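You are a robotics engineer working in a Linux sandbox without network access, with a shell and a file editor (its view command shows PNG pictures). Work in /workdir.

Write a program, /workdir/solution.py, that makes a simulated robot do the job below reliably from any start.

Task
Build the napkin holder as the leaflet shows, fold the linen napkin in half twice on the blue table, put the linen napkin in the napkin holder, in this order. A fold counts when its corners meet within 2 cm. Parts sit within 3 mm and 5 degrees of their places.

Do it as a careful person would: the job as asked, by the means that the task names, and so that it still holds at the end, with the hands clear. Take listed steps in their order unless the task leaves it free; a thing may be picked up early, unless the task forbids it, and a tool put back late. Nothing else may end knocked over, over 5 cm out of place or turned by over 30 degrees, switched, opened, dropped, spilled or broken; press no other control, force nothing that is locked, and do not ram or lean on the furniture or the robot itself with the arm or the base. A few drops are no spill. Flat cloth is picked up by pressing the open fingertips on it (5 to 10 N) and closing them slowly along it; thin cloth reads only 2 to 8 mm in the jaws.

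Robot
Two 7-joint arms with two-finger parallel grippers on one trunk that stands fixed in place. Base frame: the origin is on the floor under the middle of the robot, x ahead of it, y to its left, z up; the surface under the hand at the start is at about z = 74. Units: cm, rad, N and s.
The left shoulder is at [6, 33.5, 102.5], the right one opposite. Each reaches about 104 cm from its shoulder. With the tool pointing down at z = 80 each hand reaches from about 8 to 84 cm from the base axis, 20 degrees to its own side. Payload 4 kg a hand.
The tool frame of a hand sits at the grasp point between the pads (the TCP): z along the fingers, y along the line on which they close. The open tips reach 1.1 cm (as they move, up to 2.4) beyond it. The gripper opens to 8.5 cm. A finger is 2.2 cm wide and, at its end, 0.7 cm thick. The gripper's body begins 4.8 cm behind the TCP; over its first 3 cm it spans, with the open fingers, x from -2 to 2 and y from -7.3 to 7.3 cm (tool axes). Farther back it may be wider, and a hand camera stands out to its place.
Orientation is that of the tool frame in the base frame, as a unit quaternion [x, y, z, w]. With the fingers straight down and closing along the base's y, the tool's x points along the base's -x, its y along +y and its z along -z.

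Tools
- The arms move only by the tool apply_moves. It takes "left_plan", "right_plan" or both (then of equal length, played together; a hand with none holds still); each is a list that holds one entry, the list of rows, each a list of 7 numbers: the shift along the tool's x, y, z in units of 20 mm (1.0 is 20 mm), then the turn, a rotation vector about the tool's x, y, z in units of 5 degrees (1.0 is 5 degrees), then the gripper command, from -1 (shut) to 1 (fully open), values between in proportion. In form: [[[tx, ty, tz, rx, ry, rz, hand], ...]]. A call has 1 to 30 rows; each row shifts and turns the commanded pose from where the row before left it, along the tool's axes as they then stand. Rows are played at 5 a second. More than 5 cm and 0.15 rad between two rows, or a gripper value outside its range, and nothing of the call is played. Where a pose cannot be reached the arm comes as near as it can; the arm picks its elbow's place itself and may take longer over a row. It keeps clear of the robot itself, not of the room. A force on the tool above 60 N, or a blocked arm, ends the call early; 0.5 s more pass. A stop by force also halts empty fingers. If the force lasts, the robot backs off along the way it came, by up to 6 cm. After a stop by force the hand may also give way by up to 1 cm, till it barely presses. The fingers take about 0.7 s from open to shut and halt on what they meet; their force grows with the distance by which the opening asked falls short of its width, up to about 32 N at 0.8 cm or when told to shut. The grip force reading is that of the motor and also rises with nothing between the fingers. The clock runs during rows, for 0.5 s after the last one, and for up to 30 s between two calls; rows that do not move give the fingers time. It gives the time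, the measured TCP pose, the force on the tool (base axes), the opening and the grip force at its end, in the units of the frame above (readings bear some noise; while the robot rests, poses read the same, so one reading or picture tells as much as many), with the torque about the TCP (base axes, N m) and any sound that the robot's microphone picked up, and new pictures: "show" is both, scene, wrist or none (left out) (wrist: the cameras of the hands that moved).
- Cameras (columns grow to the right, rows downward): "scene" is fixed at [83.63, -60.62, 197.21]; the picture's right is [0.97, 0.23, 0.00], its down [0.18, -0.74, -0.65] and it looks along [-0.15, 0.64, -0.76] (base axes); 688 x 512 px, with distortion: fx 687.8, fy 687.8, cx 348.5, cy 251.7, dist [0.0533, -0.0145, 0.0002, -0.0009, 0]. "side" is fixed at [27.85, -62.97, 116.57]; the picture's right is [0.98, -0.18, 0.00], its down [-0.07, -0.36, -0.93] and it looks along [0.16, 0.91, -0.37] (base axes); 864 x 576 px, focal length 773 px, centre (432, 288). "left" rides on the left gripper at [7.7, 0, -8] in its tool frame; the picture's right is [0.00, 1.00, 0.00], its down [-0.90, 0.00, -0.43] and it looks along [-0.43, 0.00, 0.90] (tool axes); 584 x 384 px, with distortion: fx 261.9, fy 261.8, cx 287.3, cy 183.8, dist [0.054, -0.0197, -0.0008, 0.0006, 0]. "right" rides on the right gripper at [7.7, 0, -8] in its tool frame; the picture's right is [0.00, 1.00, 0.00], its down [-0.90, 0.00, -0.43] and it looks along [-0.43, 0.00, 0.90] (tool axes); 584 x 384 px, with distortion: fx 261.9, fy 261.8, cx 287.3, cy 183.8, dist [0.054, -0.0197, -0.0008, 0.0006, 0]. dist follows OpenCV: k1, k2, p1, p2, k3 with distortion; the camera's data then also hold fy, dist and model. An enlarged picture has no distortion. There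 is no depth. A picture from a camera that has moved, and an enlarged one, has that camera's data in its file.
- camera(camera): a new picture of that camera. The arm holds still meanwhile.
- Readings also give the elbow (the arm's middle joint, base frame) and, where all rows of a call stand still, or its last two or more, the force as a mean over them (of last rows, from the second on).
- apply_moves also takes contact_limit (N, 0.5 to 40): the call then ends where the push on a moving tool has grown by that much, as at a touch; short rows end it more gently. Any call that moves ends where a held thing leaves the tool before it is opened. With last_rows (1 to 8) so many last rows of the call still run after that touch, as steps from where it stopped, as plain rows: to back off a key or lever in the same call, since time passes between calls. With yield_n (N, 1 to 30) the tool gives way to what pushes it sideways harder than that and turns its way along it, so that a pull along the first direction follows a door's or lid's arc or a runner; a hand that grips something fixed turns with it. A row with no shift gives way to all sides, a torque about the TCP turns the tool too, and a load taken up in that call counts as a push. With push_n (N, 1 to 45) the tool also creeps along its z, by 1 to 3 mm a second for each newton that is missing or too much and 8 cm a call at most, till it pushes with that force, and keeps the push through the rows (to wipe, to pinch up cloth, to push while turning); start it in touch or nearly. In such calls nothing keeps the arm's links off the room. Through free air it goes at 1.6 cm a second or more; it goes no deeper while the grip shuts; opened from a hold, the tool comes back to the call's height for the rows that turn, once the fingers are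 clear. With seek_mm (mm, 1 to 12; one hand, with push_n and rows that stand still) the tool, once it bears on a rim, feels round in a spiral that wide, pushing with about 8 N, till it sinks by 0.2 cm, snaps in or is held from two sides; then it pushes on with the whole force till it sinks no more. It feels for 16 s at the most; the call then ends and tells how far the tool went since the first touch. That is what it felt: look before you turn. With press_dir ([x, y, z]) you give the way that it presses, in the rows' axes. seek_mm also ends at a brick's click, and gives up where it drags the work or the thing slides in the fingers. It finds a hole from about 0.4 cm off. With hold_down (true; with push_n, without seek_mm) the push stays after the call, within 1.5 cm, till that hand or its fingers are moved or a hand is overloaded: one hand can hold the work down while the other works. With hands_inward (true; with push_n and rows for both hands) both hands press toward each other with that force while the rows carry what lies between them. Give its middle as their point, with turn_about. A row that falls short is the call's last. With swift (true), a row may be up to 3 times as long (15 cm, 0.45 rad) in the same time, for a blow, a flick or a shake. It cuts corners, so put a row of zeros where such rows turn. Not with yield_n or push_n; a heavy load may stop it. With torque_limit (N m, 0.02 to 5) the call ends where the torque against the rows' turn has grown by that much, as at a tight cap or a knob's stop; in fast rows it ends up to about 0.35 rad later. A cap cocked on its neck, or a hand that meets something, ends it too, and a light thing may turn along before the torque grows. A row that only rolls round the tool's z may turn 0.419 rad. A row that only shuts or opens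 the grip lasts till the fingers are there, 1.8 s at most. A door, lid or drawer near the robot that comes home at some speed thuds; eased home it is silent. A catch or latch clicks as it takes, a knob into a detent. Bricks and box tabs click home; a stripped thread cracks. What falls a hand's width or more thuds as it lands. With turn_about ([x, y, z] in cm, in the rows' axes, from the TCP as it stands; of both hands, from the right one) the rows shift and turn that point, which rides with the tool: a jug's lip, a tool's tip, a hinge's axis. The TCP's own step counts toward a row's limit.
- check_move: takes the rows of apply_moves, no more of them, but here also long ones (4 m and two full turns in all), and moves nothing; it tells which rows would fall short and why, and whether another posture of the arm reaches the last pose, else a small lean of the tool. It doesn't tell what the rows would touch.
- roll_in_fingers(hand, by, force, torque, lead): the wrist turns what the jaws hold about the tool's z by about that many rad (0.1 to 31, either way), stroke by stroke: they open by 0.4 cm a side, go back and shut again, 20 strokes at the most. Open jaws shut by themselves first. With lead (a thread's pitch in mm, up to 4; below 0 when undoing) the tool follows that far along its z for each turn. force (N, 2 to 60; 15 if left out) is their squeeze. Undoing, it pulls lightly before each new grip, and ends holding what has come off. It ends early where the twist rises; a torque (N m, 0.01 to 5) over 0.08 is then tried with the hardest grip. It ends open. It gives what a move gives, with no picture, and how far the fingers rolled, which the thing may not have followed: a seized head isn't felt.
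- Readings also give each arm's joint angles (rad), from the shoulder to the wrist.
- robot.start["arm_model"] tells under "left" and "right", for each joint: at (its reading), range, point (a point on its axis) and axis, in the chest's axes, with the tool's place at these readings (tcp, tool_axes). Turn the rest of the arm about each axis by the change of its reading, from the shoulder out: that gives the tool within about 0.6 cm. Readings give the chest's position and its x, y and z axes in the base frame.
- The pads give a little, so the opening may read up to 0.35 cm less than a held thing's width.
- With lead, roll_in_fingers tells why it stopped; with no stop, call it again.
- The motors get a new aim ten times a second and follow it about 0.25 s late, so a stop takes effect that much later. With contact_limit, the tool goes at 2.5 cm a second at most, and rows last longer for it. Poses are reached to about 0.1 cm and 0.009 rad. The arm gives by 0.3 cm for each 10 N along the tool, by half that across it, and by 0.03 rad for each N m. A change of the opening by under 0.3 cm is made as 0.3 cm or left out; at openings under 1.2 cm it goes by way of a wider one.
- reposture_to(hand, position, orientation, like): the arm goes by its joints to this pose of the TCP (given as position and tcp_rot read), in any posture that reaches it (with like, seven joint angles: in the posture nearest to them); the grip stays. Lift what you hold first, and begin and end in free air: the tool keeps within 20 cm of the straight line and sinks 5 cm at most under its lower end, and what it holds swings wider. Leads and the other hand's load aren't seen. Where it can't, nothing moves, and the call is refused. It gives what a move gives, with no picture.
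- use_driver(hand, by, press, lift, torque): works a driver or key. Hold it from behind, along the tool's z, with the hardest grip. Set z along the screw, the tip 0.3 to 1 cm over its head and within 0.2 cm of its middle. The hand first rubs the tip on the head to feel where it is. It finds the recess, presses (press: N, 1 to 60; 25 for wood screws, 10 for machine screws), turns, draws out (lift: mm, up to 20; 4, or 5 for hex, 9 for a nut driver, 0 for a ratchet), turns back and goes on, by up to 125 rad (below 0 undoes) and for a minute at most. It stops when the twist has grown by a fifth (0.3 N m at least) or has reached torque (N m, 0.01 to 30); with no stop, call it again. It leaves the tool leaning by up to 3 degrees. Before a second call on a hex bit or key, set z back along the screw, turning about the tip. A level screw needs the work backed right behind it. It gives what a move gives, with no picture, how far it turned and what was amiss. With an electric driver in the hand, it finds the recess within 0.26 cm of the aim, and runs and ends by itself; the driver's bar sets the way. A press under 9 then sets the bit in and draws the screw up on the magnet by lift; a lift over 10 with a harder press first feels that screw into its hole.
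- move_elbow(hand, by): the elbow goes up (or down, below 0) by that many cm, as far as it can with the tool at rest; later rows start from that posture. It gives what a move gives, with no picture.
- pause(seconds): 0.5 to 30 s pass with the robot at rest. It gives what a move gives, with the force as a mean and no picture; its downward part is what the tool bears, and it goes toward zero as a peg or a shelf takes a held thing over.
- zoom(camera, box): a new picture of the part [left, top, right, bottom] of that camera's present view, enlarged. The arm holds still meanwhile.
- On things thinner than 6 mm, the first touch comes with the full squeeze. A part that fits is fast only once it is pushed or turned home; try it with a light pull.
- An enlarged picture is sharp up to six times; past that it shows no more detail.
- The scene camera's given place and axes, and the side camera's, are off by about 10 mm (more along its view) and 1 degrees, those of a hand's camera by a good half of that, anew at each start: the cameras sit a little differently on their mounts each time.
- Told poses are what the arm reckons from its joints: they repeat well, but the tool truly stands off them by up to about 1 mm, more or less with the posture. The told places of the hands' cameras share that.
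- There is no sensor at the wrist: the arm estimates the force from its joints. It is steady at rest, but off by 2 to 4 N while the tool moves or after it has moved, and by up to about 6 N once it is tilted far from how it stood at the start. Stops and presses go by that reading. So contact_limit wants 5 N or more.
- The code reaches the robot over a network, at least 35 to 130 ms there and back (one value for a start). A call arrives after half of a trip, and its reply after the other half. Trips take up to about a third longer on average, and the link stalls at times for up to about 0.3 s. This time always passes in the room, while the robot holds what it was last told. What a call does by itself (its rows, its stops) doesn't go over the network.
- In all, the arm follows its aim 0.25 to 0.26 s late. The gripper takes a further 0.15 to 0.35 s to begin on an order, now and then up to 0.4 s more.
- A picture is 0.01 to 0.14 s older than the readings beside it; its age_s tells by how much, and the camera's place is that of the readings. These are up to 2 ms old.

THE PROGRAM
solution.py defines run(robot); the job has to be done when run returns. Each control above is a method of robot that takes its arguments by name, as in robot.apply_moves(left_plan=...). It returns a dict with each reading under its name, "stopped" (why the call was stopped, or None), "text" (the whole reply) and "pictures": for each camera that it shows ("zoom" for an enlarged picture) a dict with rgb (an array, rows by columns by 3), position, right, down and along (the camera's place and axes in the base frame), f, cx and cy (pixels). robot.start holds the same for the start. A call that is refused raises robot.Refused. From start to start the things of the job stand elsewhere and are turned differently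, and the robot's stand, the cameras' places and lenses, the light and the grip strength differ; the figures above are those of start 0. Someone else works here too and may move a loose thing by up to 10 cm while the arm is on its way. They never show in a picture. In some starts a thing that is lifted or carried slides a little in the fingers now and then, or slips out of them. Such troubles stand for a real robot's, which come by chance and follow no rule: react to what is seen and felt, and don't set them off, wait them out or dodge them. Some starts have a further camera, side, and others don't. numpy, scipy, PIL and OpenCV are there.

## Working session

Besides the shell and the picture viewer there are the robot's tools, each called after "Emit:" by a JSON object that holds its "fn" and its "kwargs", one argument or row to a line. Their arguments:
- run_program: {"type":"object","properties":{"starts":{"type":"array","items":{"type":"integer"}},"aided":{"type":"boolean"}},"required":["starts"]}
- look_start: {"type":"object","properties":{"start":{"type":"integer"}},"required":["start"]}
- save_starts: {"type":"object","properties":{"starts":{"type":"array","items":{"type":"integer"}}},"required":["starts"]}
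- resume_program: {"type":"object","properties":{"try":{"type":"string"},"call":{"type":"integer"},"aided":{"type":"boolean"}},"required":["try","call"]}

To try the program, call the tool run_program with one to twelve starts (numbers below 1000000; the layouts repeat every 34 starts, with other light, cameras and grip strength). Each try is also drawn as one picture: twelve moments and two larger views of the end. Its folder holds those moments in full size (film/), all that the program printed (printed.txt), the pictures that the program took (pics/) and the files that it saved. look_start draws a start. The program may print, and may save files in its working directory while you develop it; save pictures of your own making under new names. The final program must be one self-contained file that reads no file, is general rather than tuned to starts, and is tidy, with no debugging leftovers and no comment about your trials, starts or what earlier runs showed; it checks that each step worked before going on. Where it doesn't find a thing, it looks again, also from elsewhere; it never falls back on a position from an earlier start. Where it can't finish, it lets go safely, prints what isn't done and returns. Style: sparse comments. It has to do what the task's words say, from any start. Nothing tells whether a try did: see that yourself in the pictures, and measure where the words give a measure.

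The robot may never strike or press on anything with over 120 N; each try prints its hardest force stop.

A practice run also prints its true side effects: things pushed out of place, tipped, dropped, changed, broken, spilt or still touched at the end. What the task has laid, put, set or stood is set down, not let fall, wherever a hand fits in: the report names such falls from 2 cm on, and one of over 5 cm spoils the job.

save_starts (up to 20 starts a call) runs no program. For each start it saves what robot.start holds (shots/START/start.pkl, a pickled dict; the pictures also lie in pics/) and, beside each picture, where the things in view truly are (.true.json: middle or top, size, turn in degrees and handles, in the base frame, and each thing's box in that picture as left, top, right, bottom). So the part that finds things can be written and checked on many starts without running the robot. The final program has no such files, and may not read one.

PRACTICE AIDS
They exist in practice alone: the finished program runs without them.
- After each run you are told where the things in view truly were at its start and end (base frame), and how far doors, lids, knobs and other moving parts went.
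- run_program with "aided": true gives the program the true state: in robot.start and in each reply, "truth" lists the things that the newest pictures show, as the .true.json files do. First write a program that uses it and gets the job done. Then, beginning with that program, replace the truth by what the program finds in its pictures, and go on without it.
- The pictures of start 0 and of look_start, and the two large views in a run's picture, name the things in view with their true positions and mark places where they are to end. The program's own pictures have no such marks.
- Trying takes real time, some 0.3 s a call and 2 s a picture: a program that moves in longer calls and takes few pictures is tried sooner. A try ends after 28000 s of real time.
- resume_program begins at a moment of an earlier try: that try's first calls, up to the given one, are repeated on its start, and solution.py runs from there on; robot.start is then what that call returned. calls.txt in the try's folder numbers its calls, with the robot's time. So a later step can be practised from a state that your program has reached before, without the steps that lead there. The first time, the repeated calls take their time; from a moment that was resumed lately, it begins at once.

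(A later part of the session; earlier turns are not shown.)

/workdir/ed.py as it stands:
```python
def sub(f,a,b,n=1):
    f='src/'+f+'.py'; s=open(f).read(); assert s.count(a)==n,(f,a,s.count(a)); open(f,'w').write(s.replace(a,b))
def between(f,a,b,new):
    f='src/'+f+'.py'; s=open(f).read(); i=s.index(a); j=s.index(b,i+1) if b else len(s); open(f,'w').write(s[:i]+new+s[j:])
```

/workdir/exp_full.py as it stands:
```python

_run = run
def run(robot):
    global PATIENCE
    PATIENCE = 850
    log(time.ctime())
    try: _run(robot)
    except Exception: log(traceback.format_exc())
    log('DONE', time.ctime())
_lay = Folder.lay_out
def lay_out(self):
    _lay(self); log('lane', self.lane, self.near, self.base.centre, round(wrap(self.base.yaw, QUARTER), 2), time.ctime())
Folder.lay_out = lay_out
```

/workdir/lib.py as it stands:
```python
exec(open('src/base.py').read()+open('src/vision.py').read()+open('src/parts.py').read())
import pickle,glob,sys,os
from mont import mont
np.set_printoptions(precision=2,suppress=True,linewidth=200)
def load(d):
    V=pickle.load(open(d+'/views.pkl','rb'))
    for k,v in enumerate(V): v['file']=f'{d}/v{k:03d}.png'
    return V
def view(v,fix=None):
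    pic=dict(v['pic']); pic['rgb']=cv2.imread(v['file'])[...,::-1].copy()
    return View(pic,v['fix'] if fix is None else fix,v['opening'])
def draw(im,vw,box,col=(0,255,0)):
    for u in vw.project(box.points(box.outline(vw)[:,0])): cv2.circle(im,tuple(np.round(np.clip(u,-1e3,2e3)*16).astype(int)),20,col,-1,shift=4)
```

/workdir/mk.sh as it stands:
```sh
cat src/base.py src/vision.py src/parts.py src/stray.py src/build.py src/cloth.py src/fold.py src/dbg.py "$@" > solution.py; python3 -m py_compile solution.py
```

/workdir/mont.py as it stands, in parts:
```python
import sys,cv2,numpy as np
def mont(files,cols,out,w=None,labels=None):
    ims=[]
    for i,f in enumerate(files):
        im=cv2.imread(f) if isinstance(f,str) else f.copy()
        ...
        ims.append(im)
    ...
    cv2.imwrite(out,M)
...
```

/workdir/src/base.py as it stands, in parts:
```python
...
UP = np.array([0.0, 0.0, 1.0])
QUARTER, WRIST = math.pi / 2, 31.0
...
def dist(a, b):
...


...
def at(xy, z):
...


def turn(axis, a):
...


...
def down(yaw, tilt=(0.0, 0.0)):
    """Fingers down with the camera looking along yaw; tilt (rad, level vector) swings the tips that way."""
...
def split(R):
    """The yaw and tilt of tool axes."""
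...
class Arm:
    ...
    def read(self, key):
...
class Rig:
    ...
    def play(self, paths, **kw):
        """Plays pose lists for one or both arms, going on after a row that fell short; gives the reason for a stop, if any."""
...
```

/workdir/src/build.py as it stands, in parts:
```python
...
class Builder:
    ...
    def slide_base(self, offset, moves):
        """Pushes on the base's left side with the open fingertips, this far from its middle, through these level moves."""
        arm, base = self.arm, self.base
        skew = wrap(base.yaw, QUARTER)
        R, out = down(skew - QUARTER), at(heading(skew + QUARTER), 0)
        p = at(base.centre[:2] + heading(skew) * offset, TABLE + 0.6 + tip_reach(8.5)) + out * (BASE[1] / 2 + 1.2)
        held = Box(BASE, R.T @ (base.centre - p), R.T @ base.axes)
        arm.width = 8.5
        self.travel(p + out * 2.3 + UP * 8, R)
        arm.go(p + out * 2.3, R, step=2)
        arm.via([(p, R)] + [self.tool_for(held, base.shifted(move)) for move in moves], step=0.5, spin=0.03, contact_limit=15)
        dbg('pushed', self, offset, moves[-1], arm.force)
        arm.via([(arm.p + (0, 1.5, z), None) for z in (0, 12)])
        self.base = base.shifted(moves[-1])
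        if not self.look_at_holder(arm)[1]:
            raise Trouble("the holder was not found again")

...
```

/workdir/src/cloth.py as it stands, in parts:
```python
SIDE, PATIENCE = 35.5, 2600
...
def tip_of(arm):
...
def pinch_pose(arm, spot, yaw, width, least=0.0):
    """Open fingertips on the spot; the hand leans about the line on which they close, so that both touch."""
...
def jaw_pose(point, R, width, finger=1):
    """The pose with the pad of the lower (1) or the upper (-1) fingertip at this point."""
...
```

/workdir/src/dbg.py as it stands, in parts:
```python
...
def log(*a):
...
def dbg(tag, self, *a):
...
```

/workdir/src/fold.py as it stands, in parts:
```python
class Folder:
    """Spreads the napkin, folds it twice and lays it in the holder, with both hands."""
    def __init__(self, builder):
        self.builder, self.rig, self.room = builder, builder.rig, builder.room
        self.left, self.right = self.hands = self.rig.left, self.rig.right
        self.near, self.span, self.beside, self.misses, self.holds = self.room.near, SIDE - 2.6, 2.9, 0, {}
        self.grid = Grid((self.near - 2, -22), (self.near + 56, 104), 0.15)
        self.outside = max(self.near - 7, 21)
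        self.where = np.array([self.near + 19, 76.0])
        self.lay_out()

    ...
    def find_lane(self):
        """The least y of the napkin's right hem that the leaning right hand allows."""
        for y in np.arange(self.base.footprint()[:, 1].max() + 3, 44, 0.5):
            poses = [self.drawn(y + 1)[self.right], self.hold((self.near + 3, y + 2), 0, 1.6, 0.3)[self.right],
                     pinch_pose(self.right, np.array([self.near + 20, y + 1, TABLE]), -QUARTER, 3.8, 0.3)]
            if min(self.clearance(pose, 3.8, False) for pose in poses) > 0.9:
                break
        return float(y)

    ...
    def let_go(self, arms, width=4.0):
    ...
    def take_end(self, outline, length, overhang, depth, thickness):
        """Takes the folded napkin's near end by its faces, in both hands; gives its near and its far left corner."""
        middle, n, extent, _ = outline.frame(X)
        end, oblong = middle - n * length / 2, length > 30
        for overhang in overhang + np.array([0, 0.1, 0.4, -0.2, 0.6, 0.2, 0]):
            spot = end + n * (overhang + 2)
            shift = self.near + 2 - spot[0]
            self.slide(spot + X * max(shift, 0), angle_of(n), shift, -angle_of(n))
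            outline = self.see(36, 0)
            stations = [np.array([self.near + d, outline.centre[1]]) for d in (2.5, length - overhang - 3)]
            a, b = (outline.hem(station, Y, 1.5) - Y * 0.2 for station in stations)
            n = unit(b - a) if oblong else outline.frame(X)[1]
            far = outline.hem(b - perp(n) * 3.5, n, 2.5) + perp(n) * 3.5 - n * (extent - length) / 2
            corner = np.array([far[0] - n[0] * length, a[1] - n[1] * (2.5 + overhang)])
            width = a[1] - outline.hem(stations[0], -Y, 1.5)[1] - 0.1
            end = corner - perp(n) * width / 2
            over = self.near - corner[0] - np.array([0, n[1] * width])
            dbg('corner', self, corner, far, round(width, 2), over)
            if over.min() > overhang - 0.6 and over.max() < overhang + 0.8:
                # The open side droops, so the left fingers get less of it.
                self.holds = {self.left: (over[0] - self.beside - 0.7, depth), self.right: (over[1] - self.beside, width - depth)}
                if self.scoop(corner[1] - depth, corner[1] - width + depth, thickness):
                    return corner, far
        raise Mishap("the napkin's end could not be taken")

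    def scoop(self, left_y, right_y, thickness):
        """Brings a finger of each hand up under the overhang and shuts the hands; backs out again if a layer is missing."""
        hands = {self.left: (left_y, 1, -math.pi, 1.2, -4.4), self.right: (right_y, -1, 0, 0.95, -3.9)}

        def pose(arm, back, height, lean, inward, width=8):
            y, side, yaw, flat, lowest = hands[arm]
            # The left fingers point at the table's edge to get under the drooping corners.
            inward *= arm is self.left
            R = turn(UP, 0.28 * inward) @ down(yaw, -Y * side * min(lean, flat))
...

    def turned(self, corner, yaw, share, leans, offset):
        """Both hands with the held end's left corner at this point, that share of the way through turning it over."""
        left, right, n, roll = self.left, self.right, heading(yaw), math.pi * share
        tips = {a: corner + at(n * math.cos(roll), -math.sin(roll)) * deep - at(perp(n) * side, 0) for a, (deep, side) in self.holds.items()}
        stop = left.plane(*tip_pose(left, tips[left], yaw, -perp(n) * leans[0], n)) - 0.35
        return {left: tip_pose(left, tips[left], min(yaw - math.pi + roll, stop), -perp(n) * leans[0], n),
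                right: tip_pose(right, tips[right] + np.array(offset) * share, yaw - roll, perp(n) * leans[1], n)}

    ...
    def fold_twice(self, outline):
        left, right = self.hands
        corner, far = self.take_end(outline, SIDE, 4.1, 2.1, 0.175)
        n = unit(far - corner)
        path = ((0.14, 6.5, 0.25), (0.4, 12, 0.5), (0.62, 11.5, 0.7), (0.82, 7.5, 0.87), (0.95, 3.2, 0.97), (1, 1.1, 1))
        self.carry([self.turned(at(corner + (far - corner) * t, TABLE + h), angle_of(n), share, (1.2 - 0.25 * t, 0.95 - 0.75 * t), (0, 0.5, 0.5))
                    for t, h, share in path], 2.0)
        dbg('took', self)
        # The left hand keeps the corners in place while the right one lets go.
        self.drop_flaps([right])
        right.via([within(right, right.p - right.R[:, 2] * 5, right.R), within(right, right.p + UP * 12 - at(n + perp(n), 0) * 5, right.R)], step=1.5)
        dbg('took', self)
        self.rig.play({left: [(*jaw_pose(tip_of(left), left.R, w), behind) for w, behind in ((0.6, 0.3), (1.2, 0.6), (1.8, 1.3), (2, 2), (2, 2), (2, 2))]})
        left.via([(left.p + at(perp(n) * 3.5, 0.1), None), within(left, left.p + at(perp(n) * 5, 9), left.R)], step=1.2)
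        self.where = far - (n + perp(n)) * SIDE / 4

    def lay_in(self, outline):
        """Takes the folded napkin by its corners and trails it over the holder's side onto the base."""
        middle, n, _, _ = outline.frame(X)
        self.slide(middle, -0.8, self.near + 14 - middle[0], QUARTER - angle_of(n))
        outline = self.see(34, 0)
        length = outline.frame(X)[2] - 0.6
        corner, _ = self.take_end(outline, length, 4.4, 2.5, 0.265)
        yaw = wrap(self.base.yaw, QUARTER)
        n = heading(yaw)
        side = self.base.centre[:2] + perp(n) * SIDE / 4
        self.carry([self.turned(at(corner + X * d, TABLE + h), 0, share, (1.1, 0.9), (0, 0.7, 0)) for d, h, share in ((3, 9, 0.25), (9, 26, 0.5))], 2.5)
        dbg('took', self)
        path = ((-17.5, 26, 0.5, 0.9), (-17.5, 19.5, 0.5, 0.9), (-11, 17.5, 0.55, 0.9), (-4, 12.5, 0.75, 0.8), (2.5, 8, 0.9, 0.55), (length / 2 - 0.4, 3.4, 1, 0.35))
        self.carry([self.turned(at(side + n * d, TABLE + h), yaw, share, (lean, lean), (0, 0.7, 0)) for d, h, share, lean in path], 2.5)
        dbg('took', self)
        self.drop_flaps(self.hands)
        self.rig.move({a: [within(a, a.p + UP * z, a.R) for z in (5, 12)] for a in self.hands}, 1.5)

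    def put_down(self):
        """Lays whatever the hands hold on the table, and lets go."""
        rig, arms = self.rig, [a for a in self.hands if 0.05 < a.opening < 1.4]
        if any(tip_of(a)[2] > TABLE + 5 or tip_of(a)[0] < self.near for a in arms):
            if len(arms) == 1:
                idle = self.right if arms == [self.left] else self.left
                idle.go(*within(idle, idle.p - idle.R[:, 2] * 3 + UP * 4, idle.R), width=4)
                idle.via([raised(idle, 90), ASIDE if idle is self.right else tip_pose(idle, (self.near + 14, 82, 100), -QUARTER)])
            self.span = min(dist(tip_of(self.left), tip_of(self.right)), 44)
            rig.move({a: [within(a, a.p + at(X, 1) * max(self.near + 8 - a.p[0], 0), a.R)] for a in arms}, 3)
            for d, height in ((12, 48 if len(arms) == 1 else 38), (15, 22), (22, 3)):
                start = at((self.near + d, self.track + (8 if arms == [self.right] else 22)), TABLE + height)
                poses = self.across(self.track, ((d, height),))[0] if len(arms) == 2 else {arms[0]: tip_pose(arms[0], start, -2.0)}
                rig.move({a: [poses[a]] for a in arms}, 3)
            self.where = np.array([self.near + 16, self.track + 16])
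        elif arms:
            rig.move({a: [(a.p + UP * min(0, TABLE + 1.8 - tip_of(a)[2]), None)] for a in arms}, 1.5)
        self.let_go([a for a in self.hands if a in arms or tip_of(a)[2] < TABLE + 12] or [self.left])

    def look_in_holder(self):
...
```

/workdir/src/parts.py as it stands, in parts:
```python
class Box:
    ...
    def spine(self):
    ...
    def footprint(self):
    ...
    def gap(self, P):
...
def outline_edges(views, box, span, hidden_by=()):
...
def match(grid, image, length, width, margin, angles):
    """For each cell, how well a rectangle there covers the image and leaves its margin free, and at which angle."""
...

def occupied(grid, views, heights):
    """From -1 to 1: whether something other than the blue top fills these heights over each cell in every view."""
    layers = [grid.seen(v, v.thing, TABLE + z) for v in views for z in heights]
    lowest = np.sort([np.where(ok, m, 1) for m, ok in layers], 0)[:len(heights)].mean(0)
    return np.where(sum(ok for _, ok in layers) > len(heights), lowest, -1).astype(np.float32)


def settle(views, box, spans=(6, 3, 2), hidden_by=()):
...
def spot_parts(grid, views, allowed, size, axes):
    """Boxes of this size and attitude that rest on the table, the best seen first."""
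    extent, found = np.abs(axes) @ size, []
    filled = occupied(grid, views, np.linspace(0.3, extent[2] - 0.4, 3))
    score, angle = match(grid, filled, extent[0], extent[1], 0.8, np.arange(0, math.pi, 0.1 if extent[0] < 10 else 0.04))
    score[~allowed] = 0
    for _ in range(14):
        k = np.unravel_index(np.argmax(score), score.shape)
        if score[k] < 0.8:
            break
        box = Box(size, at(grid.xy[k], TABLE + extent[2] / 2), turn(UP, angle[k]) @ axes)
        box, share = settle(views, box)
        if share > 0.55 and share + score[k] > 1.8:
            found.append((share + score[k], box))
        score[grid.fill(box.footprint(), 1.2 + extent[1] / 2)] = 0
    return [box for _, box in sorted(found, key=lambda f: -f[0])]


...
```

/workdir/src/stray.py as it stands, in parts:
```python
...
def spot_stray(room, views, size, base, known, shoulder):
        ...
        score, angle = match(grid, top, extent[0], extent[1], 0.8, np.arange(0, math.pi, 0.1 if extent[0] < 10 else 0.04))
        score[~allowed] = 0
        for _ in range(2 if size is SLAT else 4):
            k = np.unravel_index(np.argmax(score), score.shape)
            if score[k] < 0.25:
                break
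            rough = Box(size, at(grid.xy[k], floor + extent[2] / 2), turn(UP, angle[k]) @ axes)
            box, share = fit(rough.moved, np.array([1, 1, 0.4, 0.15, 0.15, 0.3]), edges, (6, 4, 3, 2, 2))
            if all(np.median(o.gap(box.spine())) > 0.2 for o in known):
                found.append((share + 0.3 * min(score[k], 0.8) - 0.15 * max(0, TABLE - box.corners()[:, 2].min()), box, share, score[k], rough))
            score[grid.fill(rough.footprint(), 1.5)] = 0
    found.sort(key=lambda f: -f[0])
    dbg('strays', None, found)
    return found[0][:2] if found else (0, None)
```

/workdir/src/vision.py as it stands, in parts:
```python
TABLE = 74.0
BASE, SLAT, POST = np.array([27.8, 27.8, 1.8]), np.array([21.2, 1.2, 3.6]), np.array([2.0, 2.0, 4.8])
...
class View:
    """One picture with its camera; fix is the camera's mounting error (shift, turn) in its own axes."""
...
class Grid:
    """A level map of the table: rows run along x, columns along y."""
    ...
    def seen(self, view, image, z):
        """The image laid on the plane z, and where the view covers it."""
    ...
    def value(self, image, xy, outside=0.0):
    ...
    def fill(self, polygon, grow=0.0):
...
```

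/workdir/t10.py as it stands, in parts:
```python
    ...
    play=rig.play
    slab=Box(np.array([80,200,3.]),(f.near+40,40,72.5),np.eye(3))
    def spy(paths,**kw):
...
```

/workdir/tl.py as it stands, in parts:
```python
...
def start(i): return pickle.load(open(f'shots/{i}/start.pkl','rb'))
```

```bash
cd /workdir; cat > t26.py <<'EOF'
exec(open('lib.py').read())
def view(v,fix):
    pic=dict(v['pic']); pic['rgb']=cv2.imread(v['file'])[...,::-1].copy()
    return View(pic,fix,v['opening'],v['cast'])
grid=Grid((14,-22),(96,112),0.3)
out=[]
for d in sorted(glob.glob('runs/06[0-2]_start*')+glob.glob('runs/05[7-9]_start*')):
    try: V=load(d)
    except Exception: continue
    fix=[v['fix'] for v in V if v['arm']=='left'][-1]; first=True
    for k,v in enumerate(V):
        if 'state' not in v: continue
        ks=range(k-8,k-3) if first else range(k-4,k+1) if 'outline' in V[k-5] else range(k-8,k+1); first=False
        if sum(all(s) for s in v['state']['filled'])==4 or V[k]['truth'] is None: continue
        views=[view(V[j],fix) for j in ks]
        T={tuple(t['centre']):t for j in ks for t in V[j]['truth'] or [] if t['name']=='corner post' and 'centre' in t}
        base=Box(**{a:v['state']['base'][a] for a in ('size','centre','axes')})
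        near=[t for t in V[0]['truth'] if t['name']=='blue table'][0]['top'][0]-34
        allowed=(grid.xy[...,0]>near+0.5)&(grid.xy[...,0]<near+41)&(grid.xy[...,1]<100)&(grid.xy[...,1]>-3)&~grid.fill(base.footprint(),0.3)
        for b in v['state']['known']:
            if b['size'][0]>5: allowed&=~grid.fill(Box(**b).footprint(),0.8)
        T=[np.array(c) for c,t in T.items() if abs(c[2]-76.4)<0.1 and base.gap(np.array(c)-(0,0,1.5))>0.5]
        res={}
        for name,hs,skip in (('a',(0.3,2.35,4.4),0),('b',(0.3,1.8,3.3),0),('c',(0.3,2.35,4.4),1)):
            layers=[grid.seen(w,w.thing,TABLE+z) for w in views for z in hs]
            low=np.sort([np.where(ok,m,1) for m,ok in layers],0)[skip:3+skip].mean(0)
            filled=np.where(sum(ok for _,ok in layers)>3,low,-1).astype(np.float32)
            score,angle=match(grid,filled,2,2,0.8,np.arange(0,math.pi/2,0.1)); score[~allowed]=0; r=[]
            for n in range(22):
                i=np.unravel_index(np.argmax(score),score.shape)
                if score[i]<0.45: break
                box,share=settle(views,Box(POST,at(grid.xy[i],76.4),turn(UP,angle[i])))
                r.append((n,float(score[i]),share,min([dist(box.centre,c) for c in T]+[9]),sum(e.count for e in outline_edges(views,box,2)))); score[grid.fill(box.footprint(),2.2)]=0; score[i]=0
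            res[name]=r
        out.append((d,k,len(T),res)); pickle.dump(out,open('posts.pkl','wb'))
    print(d,flush=True)
EOF
timeout 560 python3 t26.py | tail -1
```

```text
runs/058_start0Traceback (most recent call last):
  File "/workdir/t26.py", line 15, in <module>
    views=[view(V[j],fix) for j in ks]
           ~~~~^^^^^^^^^^
  File "/workdir/t26.py", line 4, in view
    return View(pic,fix,v['opening'],v['cast'])
                                     ~^^^^^^^^
KeyError: 'cast'
```

```bash
cd /workdir; sed -i "s/v\['cast'\])/v.get('cast') or 0.0)/; s#sorted(glob.glob('runs/06\[0-2\]_start\*')+glob.glob('runs/05\[7-9\]_start\*'))#sorted(glob.glob('runs/06[0-2]_start*')+glob.glob('runs/059_start*'))[::-1]#" t26.py; timeout 500 python3 t26.py | tail -1; cat > t27.py <<'EOF'
import pickle,numpy as np
out=pickle.load(open('posts.pkl','rb')); print(len(out),sum(o[2] for o in out))
for name in 'abc':
    P=[(r,o[0][5:],o[1]) for o in out for r in o[3][name]]
    true=[p for p in P if p[0][3]<0.5]; false=[p for p in P if p[0][3]>=0.5]
    print(name,len(true),'weak:',[(p[1],p[2],p[0][0],round(p[0][1],2),round(float(p[0][2]),2),p[0][4]) for p in true if p[0][1]<0.95 or p[0][1]+p[0][2]<1.85])
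    print('   false',[(p[1],p[2],p[0][0],round(p[0][1],2),round(float(p[0][2]),2),round(p[0][3],1),p[0][4]) for p in false if p[0][2]>0.7 or p[0][2]>0.55 and p[0][1]+p[0][2]>1.6])
EOF
python3 t27.py
```

```text
runs/059_start12
165 498
a 479 weak: [('062_start144', 13, 2, 0.93, 0.89, 172), ('062_start144', 13, 3, 0.93, 0.37, 144), ('062_start144', 33, 1, 0.93, 0.43, 107), ('062_start144', 43, 1, 0.92, 0.43, 107), ('062_start144', 54, 0, 0.93, 0.48, 107), ('062_start144', 61, 10, 0.6, 1.0, 144), ('062_start144', 70, 8, 0.66, 0.97, 145), ('062_start141', 13, 14, 0.68, 0.97, 152), ('062_start133', 25, 5, 0.96, 0.82, 134), ('062_start133', 25, 8, 0.88, 0.85, 164), ('062_start116', 13, 4, 1.0, 0.82, 152), ('062_start106', 13, 6, 0.87, 0.98, 155), ('061_start109', 13, 2, 0.93, 0.92, 190), ('061_start109', 13, 8, 0.8, 0.88, 152), ('061_start109', 13, 12, 0.69, 0.95, 174), ('061_start109', 29, 8, 0.82, 0.86, 160), ('061_start109', 29, 9, 0.8, 0.97, 246), ('061_start109', 29, 12, 0.63, 0.96, 204), ('061_start109', 39, 7, 0.82, 0.91, 160), ('061_start109', 39, 10, 0.69, 0.96, 246), ('061_start109', 52, 4, 0.86, 0.91, 159), ('061_start109', 63, 8, 0.81, 0.86, 160), ('061_start106', 13, 8, 0.83, 0.96, 157), ('060_start133', 25, 6, 0.92, 0.9, 134), ('060_start121', 23, 12, 0.69, 0.92, 228), ('060_start121', 44, 1, 0.93, 1.0, 200), ('060_start110', 41, 3, 0.91, 0.99, 138), ('060_start107', 13, 6, 0.86, 0.99, 152), ('059_start31', 53, 4, 1.0, 0.79, 130), ('059_start31', 69, 2, 0.99, 0.83, 132), ('059_start31', 85, 3, 0.97, 0.85, 132), ('059_start31', 101, 4, 0.95, 0.83, 132), ('059_start31', 108, 2, 0.99, 0.66, 114), ('059_start31', 124, 2, 1.09, 0.7, 172)]
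   false [('062_start111', 13, 5, 1.05, 0.57, 9, 98), ('060_start102', 13, 17, 0.79, 0.73, 9, 24), ('060_start102', 65, 4, 1.03, 0.59, 9, 79), ('060_start102', 74, 4, 1.05, 0.59, 9, 83), ('059_start27', 13, 3, 1.18, 0.56, 9, 65), ('059_start27', 23, 5, 1.2, 0.58, 9, 63), ('059_start27', 38, 3, 1.22, 0.6, 9, 62), ('059_start27', 47, 2, 1.25, 0.59, 9, 67), ('059_start27', 57, 4, 1.21, 0.59, 9, 64), ('059_start27', 66, 3, 1.21, 0.62, 9, 61), ('059_start27', 92, 2, 1.23, 0.59, 9, 63)]
b 483 weak: [('062_start144', 13, 3, 0.91, 0.37, 144), ('062_start144', 33, 2, 0.93, 0.45, 106), ('062_start144', 43, 2, 0.94, 0.45, 107), ('062_start144', 54, 0, 0.94, 0.47, 107), ('062_start144', 61, 4, 0.92, 1.0, 144), ('061_start109', 13, 5, 0.93, 0.92, 190), ('061_start109', 13, 11, 0.84, 0.95, 174), ('061_start109', 29, 11, 0.83, 0.96, 204), ('061_start109', 29, 12, 0.81, 0.86, 160), ('061_start109', 39, 11, 0.81, 0.91, 160), ('061_start109', 39, 16, 0.51, 0.91, 222), ('061_start109', 52, 9, 0.84, 0.91, 159), ('061_start109', 52, 14, 0.46, 0.9, 227), ('061_start109', 63, 10, 0.79, 0.86, 160), ('060_start110', 34, 1, 0.89, 0.37, 101), ('059_start31', 108, 2, 1.19, 0.65, 114), ('059_start31', 117, 4, 0.97, 0.55, 130)]
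   false [('062_start113', 34, 2, 0.99, 0.61, 9, 115), ('061_start113', 13, 5, 0.99, 0.62, 9, 154), ('061_start113', 34, 2, 0.99, 0.62, 9, 117), ('060_start102', 65, 3, 1.11, 0.62, 9, 80), ('060_start102', 74, 2, 1.13, 0.63, 9, 79), ('060_start102', 90, 3, 1.05, 0.55, 9, 74), ('060_start102', 218, 10, 0.66, 0.76, 9, 25), ('060_start102', 282, 2, 1.16, 0.59, 9, 60), ('059_start27', 13, 4, 1.13, 0.62, 9, 66), ('059_start27', 23, 5, 1.17, 0.58, 9, 63), ('059_start27', 38, 5, 1.2, 0.6, 9, 62), ('059_start27', 47, 4, 1.18, 0.6, 9, 71), ('059_start27', 57, 4, 1.17, 0.59, 9, 64), ('059_start27', 66, 4, 1.16, 0.57, 9, 70), ('059_start27', 92, 4, 1.19, 0.6, 9, 63)]
c 484 weak: [('062_start144', 13, 4, 0.91, 0.35, 144), ('062_start144', 33, 2, 0.9, 0.43, 106), ('062_start144', 43, 2, 0.9, 0.45, 107), ('062_start144', 54, 1, 0.91, 0.5, 107), ('062_start137', 13, 14, 0.61, 0.75, 47), ('061_start109', 39, 16, 0.67, 0.91, 222), ('061_start109', 52, 12, 0.7, 0.89, 228), ('060_start110', 34, 3, 0.86, 0.38, 101), ('059_start31', 108, 2, 1.19, 0.65, 114), ('059_start31', 117, 2, 1.06, 0.55, 130)]
   false [('062_start144', 70, 2, 1.09, 0.6, 9, 114), ('062_start144', 79, 2, 1.09, 0.56, 9, 98), ('061_start113', 34, 2, 0.97, 0.65, 9, 118), ('060_start102', 65, 3, 1.07, 0.58, 9, 80), ('060_start102', 74, 3, 1.08, 0.59, 9, 79), ('060_start102', 147, 2, 0.99, 0.62, 9, 74), ('060_start102', 218, 2, 1.09, 0.6, 9, 64), ('060_start102', 218, 4, 0.94, 0.76, 9, 25), ('060_start102', 282, 2, 1.08, 0.64, 9, 60), ('059_start27', 13, 4, 1.15, 0.59, 9, 69), ('059_start27', 23, 4, 1.18, 0.58, 9, 63), ('059_start27', 38, 4, 1.24, 0.6, 9, 62), ('059_start27', 47, 4, 1.24, 0.59, 9, 73), ('059_start27', 57, 4, 1.19, 0.64, 9, 64), ('059_start27', 66, 4, 1.18, 0.62, 9, 61), ('059_start27', 92, 4, 1.2, 0.59, 9, 63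)]
```

```bash
cd /workdir; cat > t28.py <<'EOF'
import cv2
from mont import mont
L=[(106,52,'miss'),(106,56,'miss'),(106,58,'curl .36'),(146,54,'ok? .23'),(146,58,'miss'),(141,65,'miss'),(141,70,'miss .28'),(137,79,'f2 miss'),(116,77,'ok'),(111,65,'ok'),(139,53,'ok .28'),(153,58,'ok .29')]
mont([cv2.imread(f'runs/062_start{s}/v{k:03d}.png')[90:330,170:410] for s,k,_ in L],4,'v/m.png',400,[f'{s} {k} {t}' for s,k,t in L])
EOF
python3 t28.py
```

```text
(no output)
```

View /workdir/v/m.png

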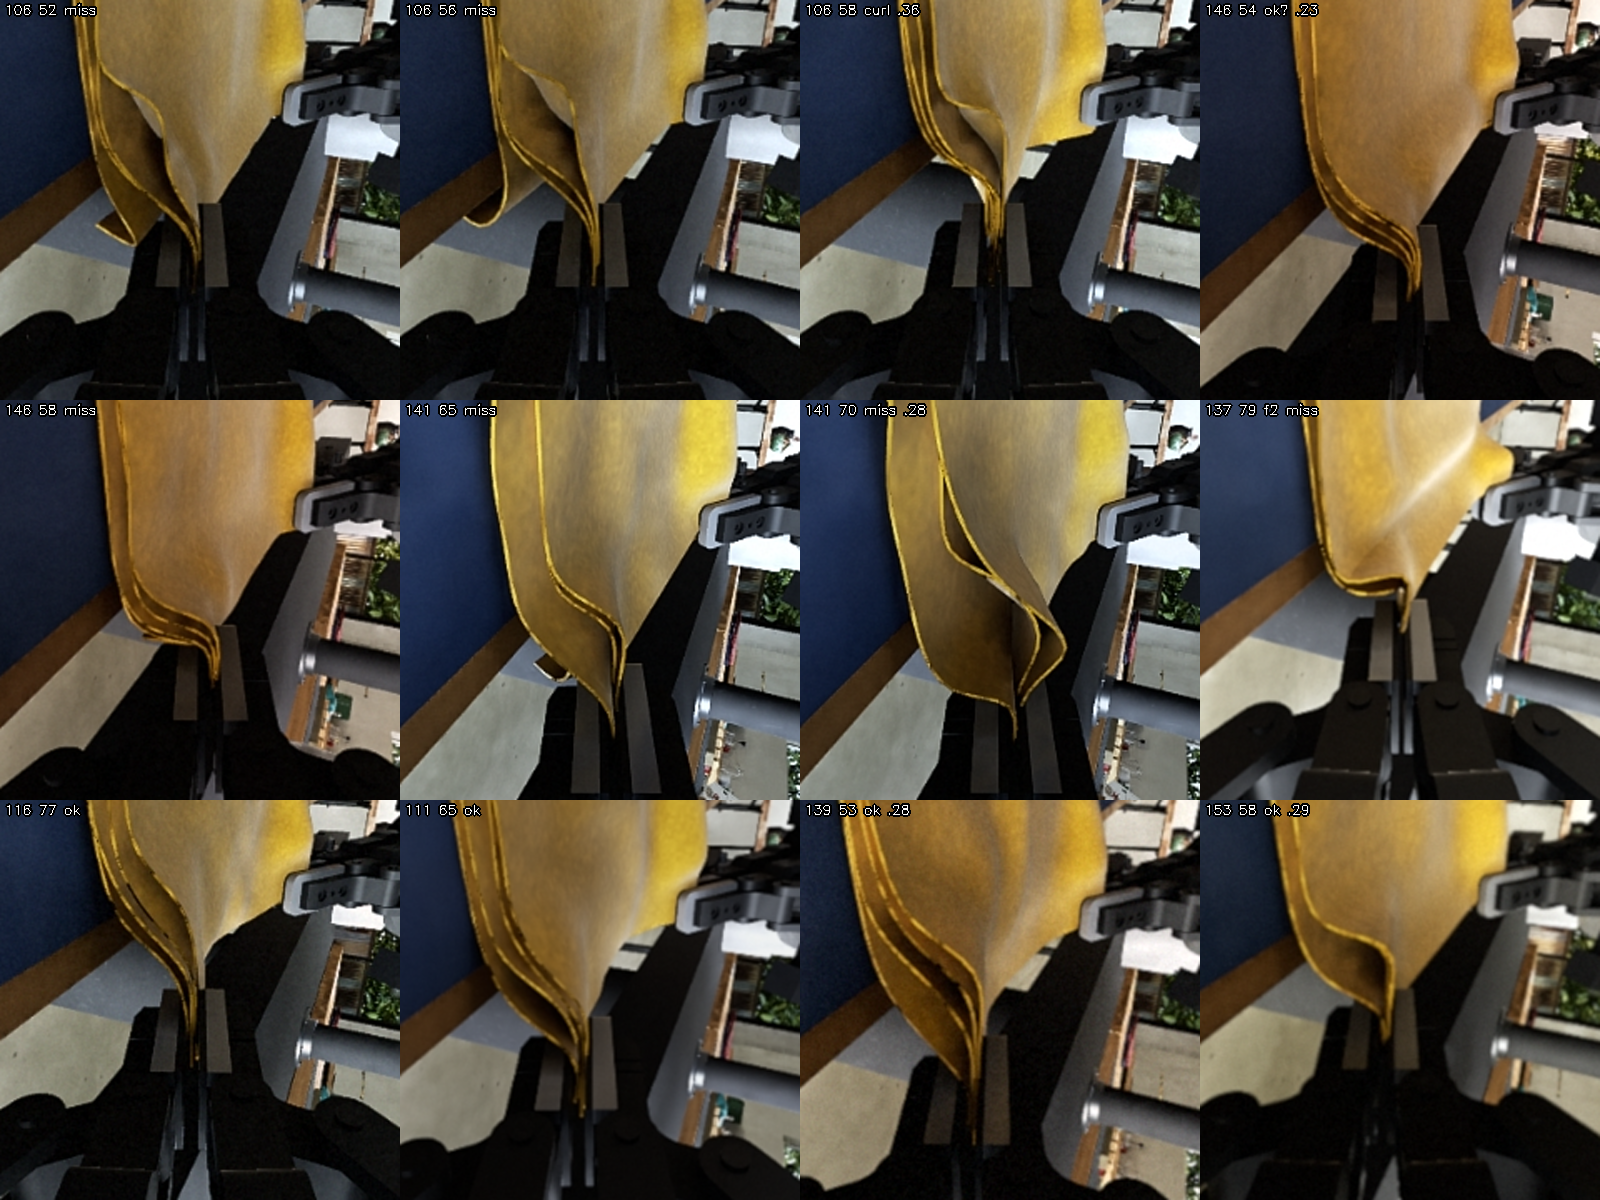

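```bash
cd /workdir; python3 - <<'EOF'
import glob,re,pickle,numpy as np
R=[]
for d in sorted(glob.glob('runs/06[012]_start*')):
    V=pickle.load(open(d+'/views.pkl','rb')); near=[t for t in V[0]['truth'] if t['name']=='blue table'][0]['top'][0]-34
    L=open(d+'/log.txt').read().split('\n'); fresh=True
    for i,l in enumerate(L):
        if 'took' in l or 'bumped' in l: fresh=False
        if 'F2' in l and 'hidden 0' in l or 'combed' in l: fresh=True
        m=re.search(r'v(\d+)\] corner \[ ?(\S+) ',l)
        if m and fresh:
            k=np.array([t for t in V[int(m[1])]['truth'] if t['name']=='linen napkin'][0]['own_corners']); k=k[k[:,0]<near+1]
            k=k[np.argsort(k[:,2])]
            R.append((len(k),round(near-float(m[2]),2),d[5:],[(round(near-0.75-c[0],1),round(c[2]-74,1)) for c in k]))
for r in sorted(R): print(r[0],r[1],r[2],' '.join(f'{a:.1f}/{b:.1f}' for a,b in r[3]))
EOF
```

```text
0 5.87 060_start105 
0 5.88 060_start121 
0 5.94 060_start112 
0 5.98 060_start107 
0 6.32 060_start118 
0 6.62 060_start125 
1 6.13 060_start110 -0.4/0.7
2 2.52 060_start133 1.8/-0.7 0.9/0.2
2 2.57 060_start133 1.8/-0.7 0.9/0.1
2 2.58 060_start133 1.8/-0.7 0.9/0.1
2 2.58 060_start133 1.8/-0.7 0.9/0.1
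2 2.59 060_start133 1.8/-0.7 0.9/0.2
2 2.73 060_start133 1.8/-0.7 0.9/0.2
2 3.38 061_start133 2.1/-1.6 1.9/-1.4
2 3.66 062_start153 2.1/-2.3 2.4/-1.4
2 3.77 061_start133 2.1/-2.0 2.4/-0.6
2 3.8 060_start105 2.1/-1.8 2.9/2.0
2 3.8 061_start111 2.1/-2.5 1.8/-1.4
2 3.83 061_start113 2.2/-1.2 2.4/-1.0
2 3.85 062_start106 1.2/-2.6 1.4/-2.5
2 3.88 061_start113 2.1/-2.5 2.1/-0.6
2 3.96 061_start109 2.1/-2.4 2.1/-0.7
2 4.0 061_start116 2.6/-1.3 2.9/-1.2
2 4.0 062_start146 1.4/-2.6 1.8/-2.4
2 4.02 060_start110 0.9/-2.9 2.6/-1.5
2 4.04 060_start121 1.6/-2.6 2.2/-2.1
2 4.06 060_start118 1.4/-2.7 2.4/-1.4
2 4.12 061_start104 1.9/-2.2 1.9/-1.8
2 4.14 061_start106 1.9/-2.4 1.9/-2.3
2 4.14 061_start120 1.9/-2.2 2.1/-2.1
2 4.2 062_start116 1.4/-2.8 1.6/-2.4
2 4.21 062_start137 1.0/-2.9 2.2/-2.0
2 4.24 062_start141 1.2/-2.9 2.4/-1.3
2 4.25 060_start110 0.9/-2.8 1.6/-2.7
2 4.27 060_start116 0.2/-2.9 2.1/-2.5
2 4.27 062_start133 2.1/-2.5 1.8/-2.0
2 4.29 062_start144 2.1/-2.3 2.1/-2.3
2 4.3 062_start139 1.0/-2.8 1.5/-2.4
2 4.34 060_start112 3.1/-1.6 2.6/-1.3
2 4.36 062_start111 1.2/-2.7 1.8/-2.7
2 4.41 060_start107 1.9/-2.7 2.4/-2.4
2 4.6 060_start125 1.5/-2.9 2.6/-2.1
4 3.69 061_start111 2.2/-0.6 2.9/-0.6 1.5/-0.6 1.8/-0.6
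4 3.81 061_start104 2.1/-0.9 2.6/-0.1 2.2/0.0 1.8/0.1
4 3.81 061_start113 1.5/-0.9 2.2/-0.4 2.4/0.4 2.1/0.5
4 3.82 061_start120 1.0/-1.0 2.1/-0.3 2.1/-0.2 2.1/0.3
4 3.87 061_start116 1.9/-0.9 2.6/-0.6 1.9/-0.3 1.9/-0.1
4 3.98 061_start106 1.9/-1.9 2.4/-1.5 2.6/-0.6 2.6/-0.4
4 4.27 062_start153 1.6/-2.4 1.6/-2.2 1.9/-1.9 2.6/-1.0
4 4.3 062_start106 1.0/-2.6 1.5/-2.4 2.9/-1.5 2.6/-0.9
4 4.3 062_start139 1.1/-2.6 1.9/-2.3 2.9/-1.9 3.1/-1.1
4 4.3 062_start146 0.9/-2.6 2.1/-2.1 2.6/-1.1 2.6/-0.5
4 4.33 062_start111 1.0/-2.3 2.4/-2.3 1.8/-2.3 2.9/-1.5
4 4.42 061_start109 2.4/-1.3 2.9/-0.7 2.6/-0.2 2.6/0.7
4 4.56 062_start116 1.4/-2.7 1.2/-2.7 2.4/-1.4 2.8/-1.0
4 4.89 062_start141 0.2/-2.9 2.1/-2.3 2.4/-1.9 3.1/-0.3
```

```bash
cd /workdir; cat > e2.py <<'EOF'
from ed import *
sub('fold','''        self.near, self.span, self.beside, self.misses, self.holds = self.room.near, SIDE - 2.6, 2.9, 0, {}
''','''        self.near, self.span, self.beside, self.misses, self.holds = self.room.near, SIDE - 2.6, 2.25, 0, {}
''')
between('fold','    def scoop(','    def turned(','''    def edge_pose(self, arm, y, height, lean, out=0.0, width=8):
        """The lower fingertip beside the table's edge; it points at the edge a little, which keeps the knuckles off it."""
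        side, yaw, lean, height = (1, -math.pi, lean, height) if arm is self.left else (-1, 0, min(lean, 0.95), max(height, -3.9))
        return jaw_pose(np.array([self.near - self.beside - out, y, TABLE + height]), turn(UP, 0.18 * side) @ down(yaw, -Y * side * lean), width)

    def scoop(self, left_y, right_y, thickness):
        """Brings a finger of each hand up under the overhang and shuts the hands; backs out again if a layer is missing."""
        way = [(4, 14, 0.9, 0.5), (4, 1.5, 1, 0), (4, -4.4, 1, 0), (0, -4.4, 1, 0), (0, -3.4, 1, 0), (0, -1.5, 1, 0.3), (0, 1.2, 1.2, -0.25)]

        def pose(arm, back, *station):
            return self.edge_pose(arm, left_y + back if arm is self.left else right_y - back, *station)

        def move(stations, *pace, **kw):
            return self.rig.move({a: [pose(a, *station) for station in stations] for a in self.hands}, *pace, **kw)

        def jaws(widths):
            self.rig.play({a: [(*pose(a, *way[-1], now), then) for now, then in zip(widths, widths[1:])] for a in self.hands})
        self.left.width = self.right.width = 8
        move(way[:2])
        for k in range(2, len(way)):
            if move([way[k]], 0.9, 0.06, contact_limit=15):
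                dbg('bumped', self, k, self.rig.last['stopped'][:40], tip_of(self.left), tip_of(self.right))
                self.beside = min(self.beside + 0.15, 2.7)
                break
        else:
            jaws(np.clip(8 - 0.85 * np.arange(14), 0, 8))
            dbg('took', self)
            if self.left.opening > thickness and self.right.opening > 0.1:
                return True
            jaws(np.clip(0.85 * np.arange(14), 0, 8))
        move(way[k - 1:0:-1], 1.0, 0.08)
        move(way[:1])
        return False

''')
sub('fold','self.take_end(outline, SIDE, 4.1, 2.1, 0.175)','self.take_end(outline, SIDE, 3.4, 2.1, 0.175)')
sub('fold','self.take_end(outline, length, 4.4, 2.5, 0.265)','self.take_end(outline, length, 3.7, 2.5, 0.265)')
sub('fold','np.array([0, 0.1, 0.4, -0.2, 0.6, 0.2, 0])','np.array([0, 0, 0.3, 0.3, -0.2, 0.5])')
sub('fold','over.min() > overhang - 0.6 and over.max() < overhang + 0.8','np.abs(over - overhang).max() < 0.45')
sub('fold','''                # The open side droops, so the left fingers get less of it.
                self.holds = {self.left: (over[0] - self.beside - 0.7, depth), self.right: (over[1] - self.beside, width - depth)}
''','''                # The cloth draws back a little as it is lifted.
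                self.holds = {self.left: (over[0] - self.beside - 0.7, depth), self.right: (over[1] - self.beside - 0.3, width - depth)}
''')
sub('fold','''                     pinch_pose(self.right, np.array([self.near + 20, y + 1, TABLE]), -QUARTER, 3.8, 0.3)]
''','''                     pinch_pose(self.right, np.array([self.near + 20, y + 1, TABLE]), -QUARTER, 3.8, 0.3), self.edge_pose(self.right, y, -4, 1)]
''')
sub('build','spin=0.03, contact_limit=15','spin=0.03, contact_limit=26')
sub('parts','''def occupied(grid, views, heights):
    """From -1 to 1: whether something other than the blue top fills these heights over each cell in every view."""
    layers = [grid.seen(v, v.thing, TABLE + z) for v in views for z in heights]
    lowest = np.sort([np.where(ok, m, 1) for m, ok in layers], 0)[:len(heights)].mean(0)
''','''def occupied(grid, views, heights, glints):
    """From -1 to 1: whether something other than the blue top fills these heights over each cell in every view, but for a few glints."""
    layers = [grid.seen(v, v.thing, TABLE + z) for v in views for z in heights]
    lowest = np.sort([np.where(ok, m, 1) for m, ok in layers], 0)[glints:glints + len(heights)].mean(0)
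''')
sub('parts','np.linspace(0.3, extent[2] - 0.4, 3))','np.linspace(0.3, extent[2] - 0.4, 3), int(size is POST))')
sub('parts','''        if score[k] < 0.8:
            break
        box = Box(size, at(grid.xy[k], TABLE + extent[2] / 2)''','''        if score[k] < 0.7:
            break
        box = Box(size, at(grid.xy[k], TABLE + extent[2] / 2)''')
sub('parts','if share > 0.55 and share + score[k] > 1.8:','if share > 0.85 or share > 0.63 and share + score[k] > 1.8:')
sub('stray','if all(np.median(o.gap(box.spine())) > 0.2 for o in known):','if grid.value(allowed, box.centre) > 0.5 and all(np.median(o.gap(box.spine())) > 0.2 for o in known):')
sub('fold','''        self.let_go([a for a in self.hands if a in arms or tip_of(a)[2] < TABLE + 12] or [self.left])
''','''        arms = [a for a in self.hands if a in arms or tip_of(a)[2] < TABLE + 12]
        if arms:
            self.let_go(arms)
''')
EOF
python3 e2.py; sed -i 's/L-4.3/L-3.6/g; s/(f.near+40,40,72.5)/(f.near+39.25,40,72.5)/' t10.py; sh mk.sh exp_full.py; python3 undef.py; python3 t10.py 2>&1 | tail -40 | cut -c1-200
cat > exp_scoop.py <<'EOF'

def run(robot):
    rig = Rig(robot); left, right = rig.left, rig.right
    T = [t for t in robot.start['truth'] if t['name'] == 'blue table'][0]
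    f = Folder.__new__(Folder); f.rig = rig; f.left, f.right = f.hands = left, right; f.near = T['top'][0] - 34
    try:
        for y, beside in ((40, 2.25), (40, 2.1), (40, 1.95), (36, 2.25), (33, 2.25)):
            f.beside = beside; log('try', y, beside)
            f.scoop(y + 13.3, y, 0.1)
        if f.near < 30:
            for y in (30, 27, 24):
                for a in (0.18,):
                    rig.move({right: [f.edge_pose(right, y, 16, 1)]}); log(y, right.p, right.q, right.read('elbow'))
    except Exception: log(traceback.format_exc())
EOF
sh mk.sh exp_scoop.py
```

```text
undefined set()
self.? set()
unused []
lay_scool [32.55 38.63 79.38] [ 2.   -7.6  -3.74] 0.3501673295039609
lay_scoor [32.46 27.18 77.84] [-1.1  -4.    1.26] 0.44277193793313074
lay_scoor [32.6  27.18 78.51] [-1.1  -4.7   1.26] 0.3781688706960722
lay_scool [32.55 38.63 79.38] [ 2.   -7.17 -3.44] 0.27241958555134715
lay_scool [32.47 39.06 79.1 ] [ 2.   -6.75 -3.19] 0.2813142166961313
lay_scool [32.4  39.44 78.79] [ 2.   -6.32 -2.99] 0.288952844705463
lay_scool [32.34 39.77 78.47] [ 2.   -5.9  -2.83] 0.29573872472168006
lay_scool [32.29 40.07 78.13] [ 2.   -5.48 -2.71] 0.30203144021523004
lay_scool [32.24 40.34 77.78] [ 2.   -5.05 -2.62] 0.30838571377543084
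lay_scool [32.2  40.57 77.42] [ 2.   -4.63 -2.56] 0.3148877700519891
lay_scool [32.16 40.77 77.04] [ 2.   -4.2  -2.54] 0.32158955927262767
lay_scool [32.13 40.95 76.65] [ 2.   -3.77 -2.54] 0.3285615596468555
lay_scool [32.1  41.09 76.25] [ 2.   -3.6  -2.56] 0.3408765458895502
lay_scool [32.09 41.14 76.09] [ 2.   -3.6  -2.56] 0.3501673294801009
lay_scool [32.09 41.14 76.09] [ 2.   -3.6  -2.56] 0.3501673294801009
lay_scool [32.09 41.14 76.09] [ 2.   -3.6  -2.56] 0.3501673294801009
0 110 34.5 20.9 26.9 [56.6  4. ] {'Tfoldscool': 0.18, 'Tfoldscoor': 0.3, 'Tlay_scool': 0.18, 'Tlay_scoor': 0.3, 'lay_l': 1.2, 'lay_r': 1.4, 'lay_dropl': 0.5, 'lay_dropr': 0.6}
1 110 34.5 21.2 27.2 [53.2  4.3] {'lay_l': 1.2, 'lay_r': 1.4, 'lay_dropl': 0.5, 'lay_dropr': 0.6}
2 110 34.5 21.2 27.2 [53.   4.3] {'lay_l': 1.1, 'lay_r': 1.4, 'lay_dropl': 0.5, 'lay_dropr': 0.6}
3 109 29.5 21.2 27.2 [49.5  4.3] {'lay_l': 1.1, 'lay_r': 1.4, 'lay_dropl': 0.5, 'lay_dropr': 0.6}
4 109 29.5 21.2 27.2 [47.9  4.3] {'lay_l': 1.1, 'lay_r': 1.4, 'lay_dropl': 0.5, 'lay_dropr': 0.6}
5 109 34.5 20.0 26.0 [55.2  3.1] {'lay_l': 1.1, 'lay_r': 1.4, 'lay_dropl': 0.5, 'lay_dropr': 0.6}
6 110 34.5 21.2 27.2 [52.5  4.3] {'lay_l': 1.1, 'lay_r': 1.4, 'lay_dropl': 0.5, 'lay_dropr': 0.6}
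7 110 24.5 26.0 32.0 [43.5  9.1] {'S': 1.1, 'lay_l': 1.2, 'lay_r': 1.4, 'lay_dropl': 0.5, 'lay_dropr': 0.6}
8 110 34.5 21.2 27.2 [55.9  4.3] {'lay_l': 1.2, 'lay_r': 1.4, 'lay_dropl': 0.5, 'lay_dropr': 0.6}
9 109 34.5 20.0 26.0 [53.6  3.1] {'lay_l': 1.2, 'lay_r': 1.4, 'lay_dropl': 0.5, 'lay_dropr': 0.6}
10 109 29.5 23.7 29.7 [45.4  4.3] {'lay_l': 1.1, 'lay_r': 1.4, 'lay_dropl': 0.5, 'lay_dropr': 0.6}
11 111 34.5 28.8 30.0 [51.3  9.4] {'lay_l': 1.2, 'lay_r': 1.4, 'lay_dropl': 0.5, 'lay_dropr': 0.6}
12 110 34.5 20.9 26.9 [56.6  4. ] {'lay_l': 1.2, 'lay_r': 1.4, 'lay_dropl': 0.5, 'lay_dropr': 0.6}
13 110 34.5 21.2 27.2 [53.1  4.3] {'lay_l': 1.2, 'lay_r': 1.4, 'lay_dropl': 0.5, 'lay_dropr': 0.6}
14 110 34.5 21.2 27.2 [53.7  4.3] {'lay_l': 1.1, 'lay_r': 1.4, 'lay_dropl': 0.5, 'lay_dropr': 0.6}
15 109 29.5 21.2 27.2 [49.5  4.3] {'lay_l': 1.1, 'lay_r': 1.4, 'lay_dropl': 0.5, 'lay_dropr': 0.6}
16 109 29.5 21.2 27.2 [48.   4.3] {'lay_l': 1.1, 'lay_r': 1.4, 'lay_dropl': 0.5, 'lay_dropr': 0.6}
17 109 34.5 20.0 26.0 [54.4  3.1] {'lay_l': 1.1, 'lay_r': 1.4, 'lay_dropl': 0.5, 'lay_dropr': 0.6}
18 110 34.5 21.2 27.2 [53.8  4.3] {'lay_l': 1.2, 'lay_r': 1.4, 'lay_dropl': 0.5, 'lay_dropr': 0.6}
19 110 34.5 21.2 27.2 [52.5  4.3] {'lay_l': 1.1, 'lay_r': 1.4, 'lay_dropl': 0.5, 'lay_dropr': 0.6}
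20 110 34.5 21.2 27.2 [55.6  4.3] {'lay_l': 1.1, 'lay_r': 1.4, 'lay_dropl': 0.5, 'lay_dropr': 0.6}
21 109 34.5 20.0 26.0 [53.6  3.1] {'lay_l': 1.2, 'lay_r': 1.4, 'lay_dropl': 0.5, 'lay_dropr': 0.6}
22 110 24.5 26.0 32.0 [43.7  9.1] {'S': 1.1, 'lay_l': 1.2, 'lay_r': 1.4, 'lay_dropl': 0.5, 'lay_dropr': 0.6}
23 110 34.5 25.4 30.0 [54.8  8.5] {'lay_l': 1.2, 'lay_r': 1.4, 'lay_dropl': 0.5, 'lay_dropr': 0.6}
```

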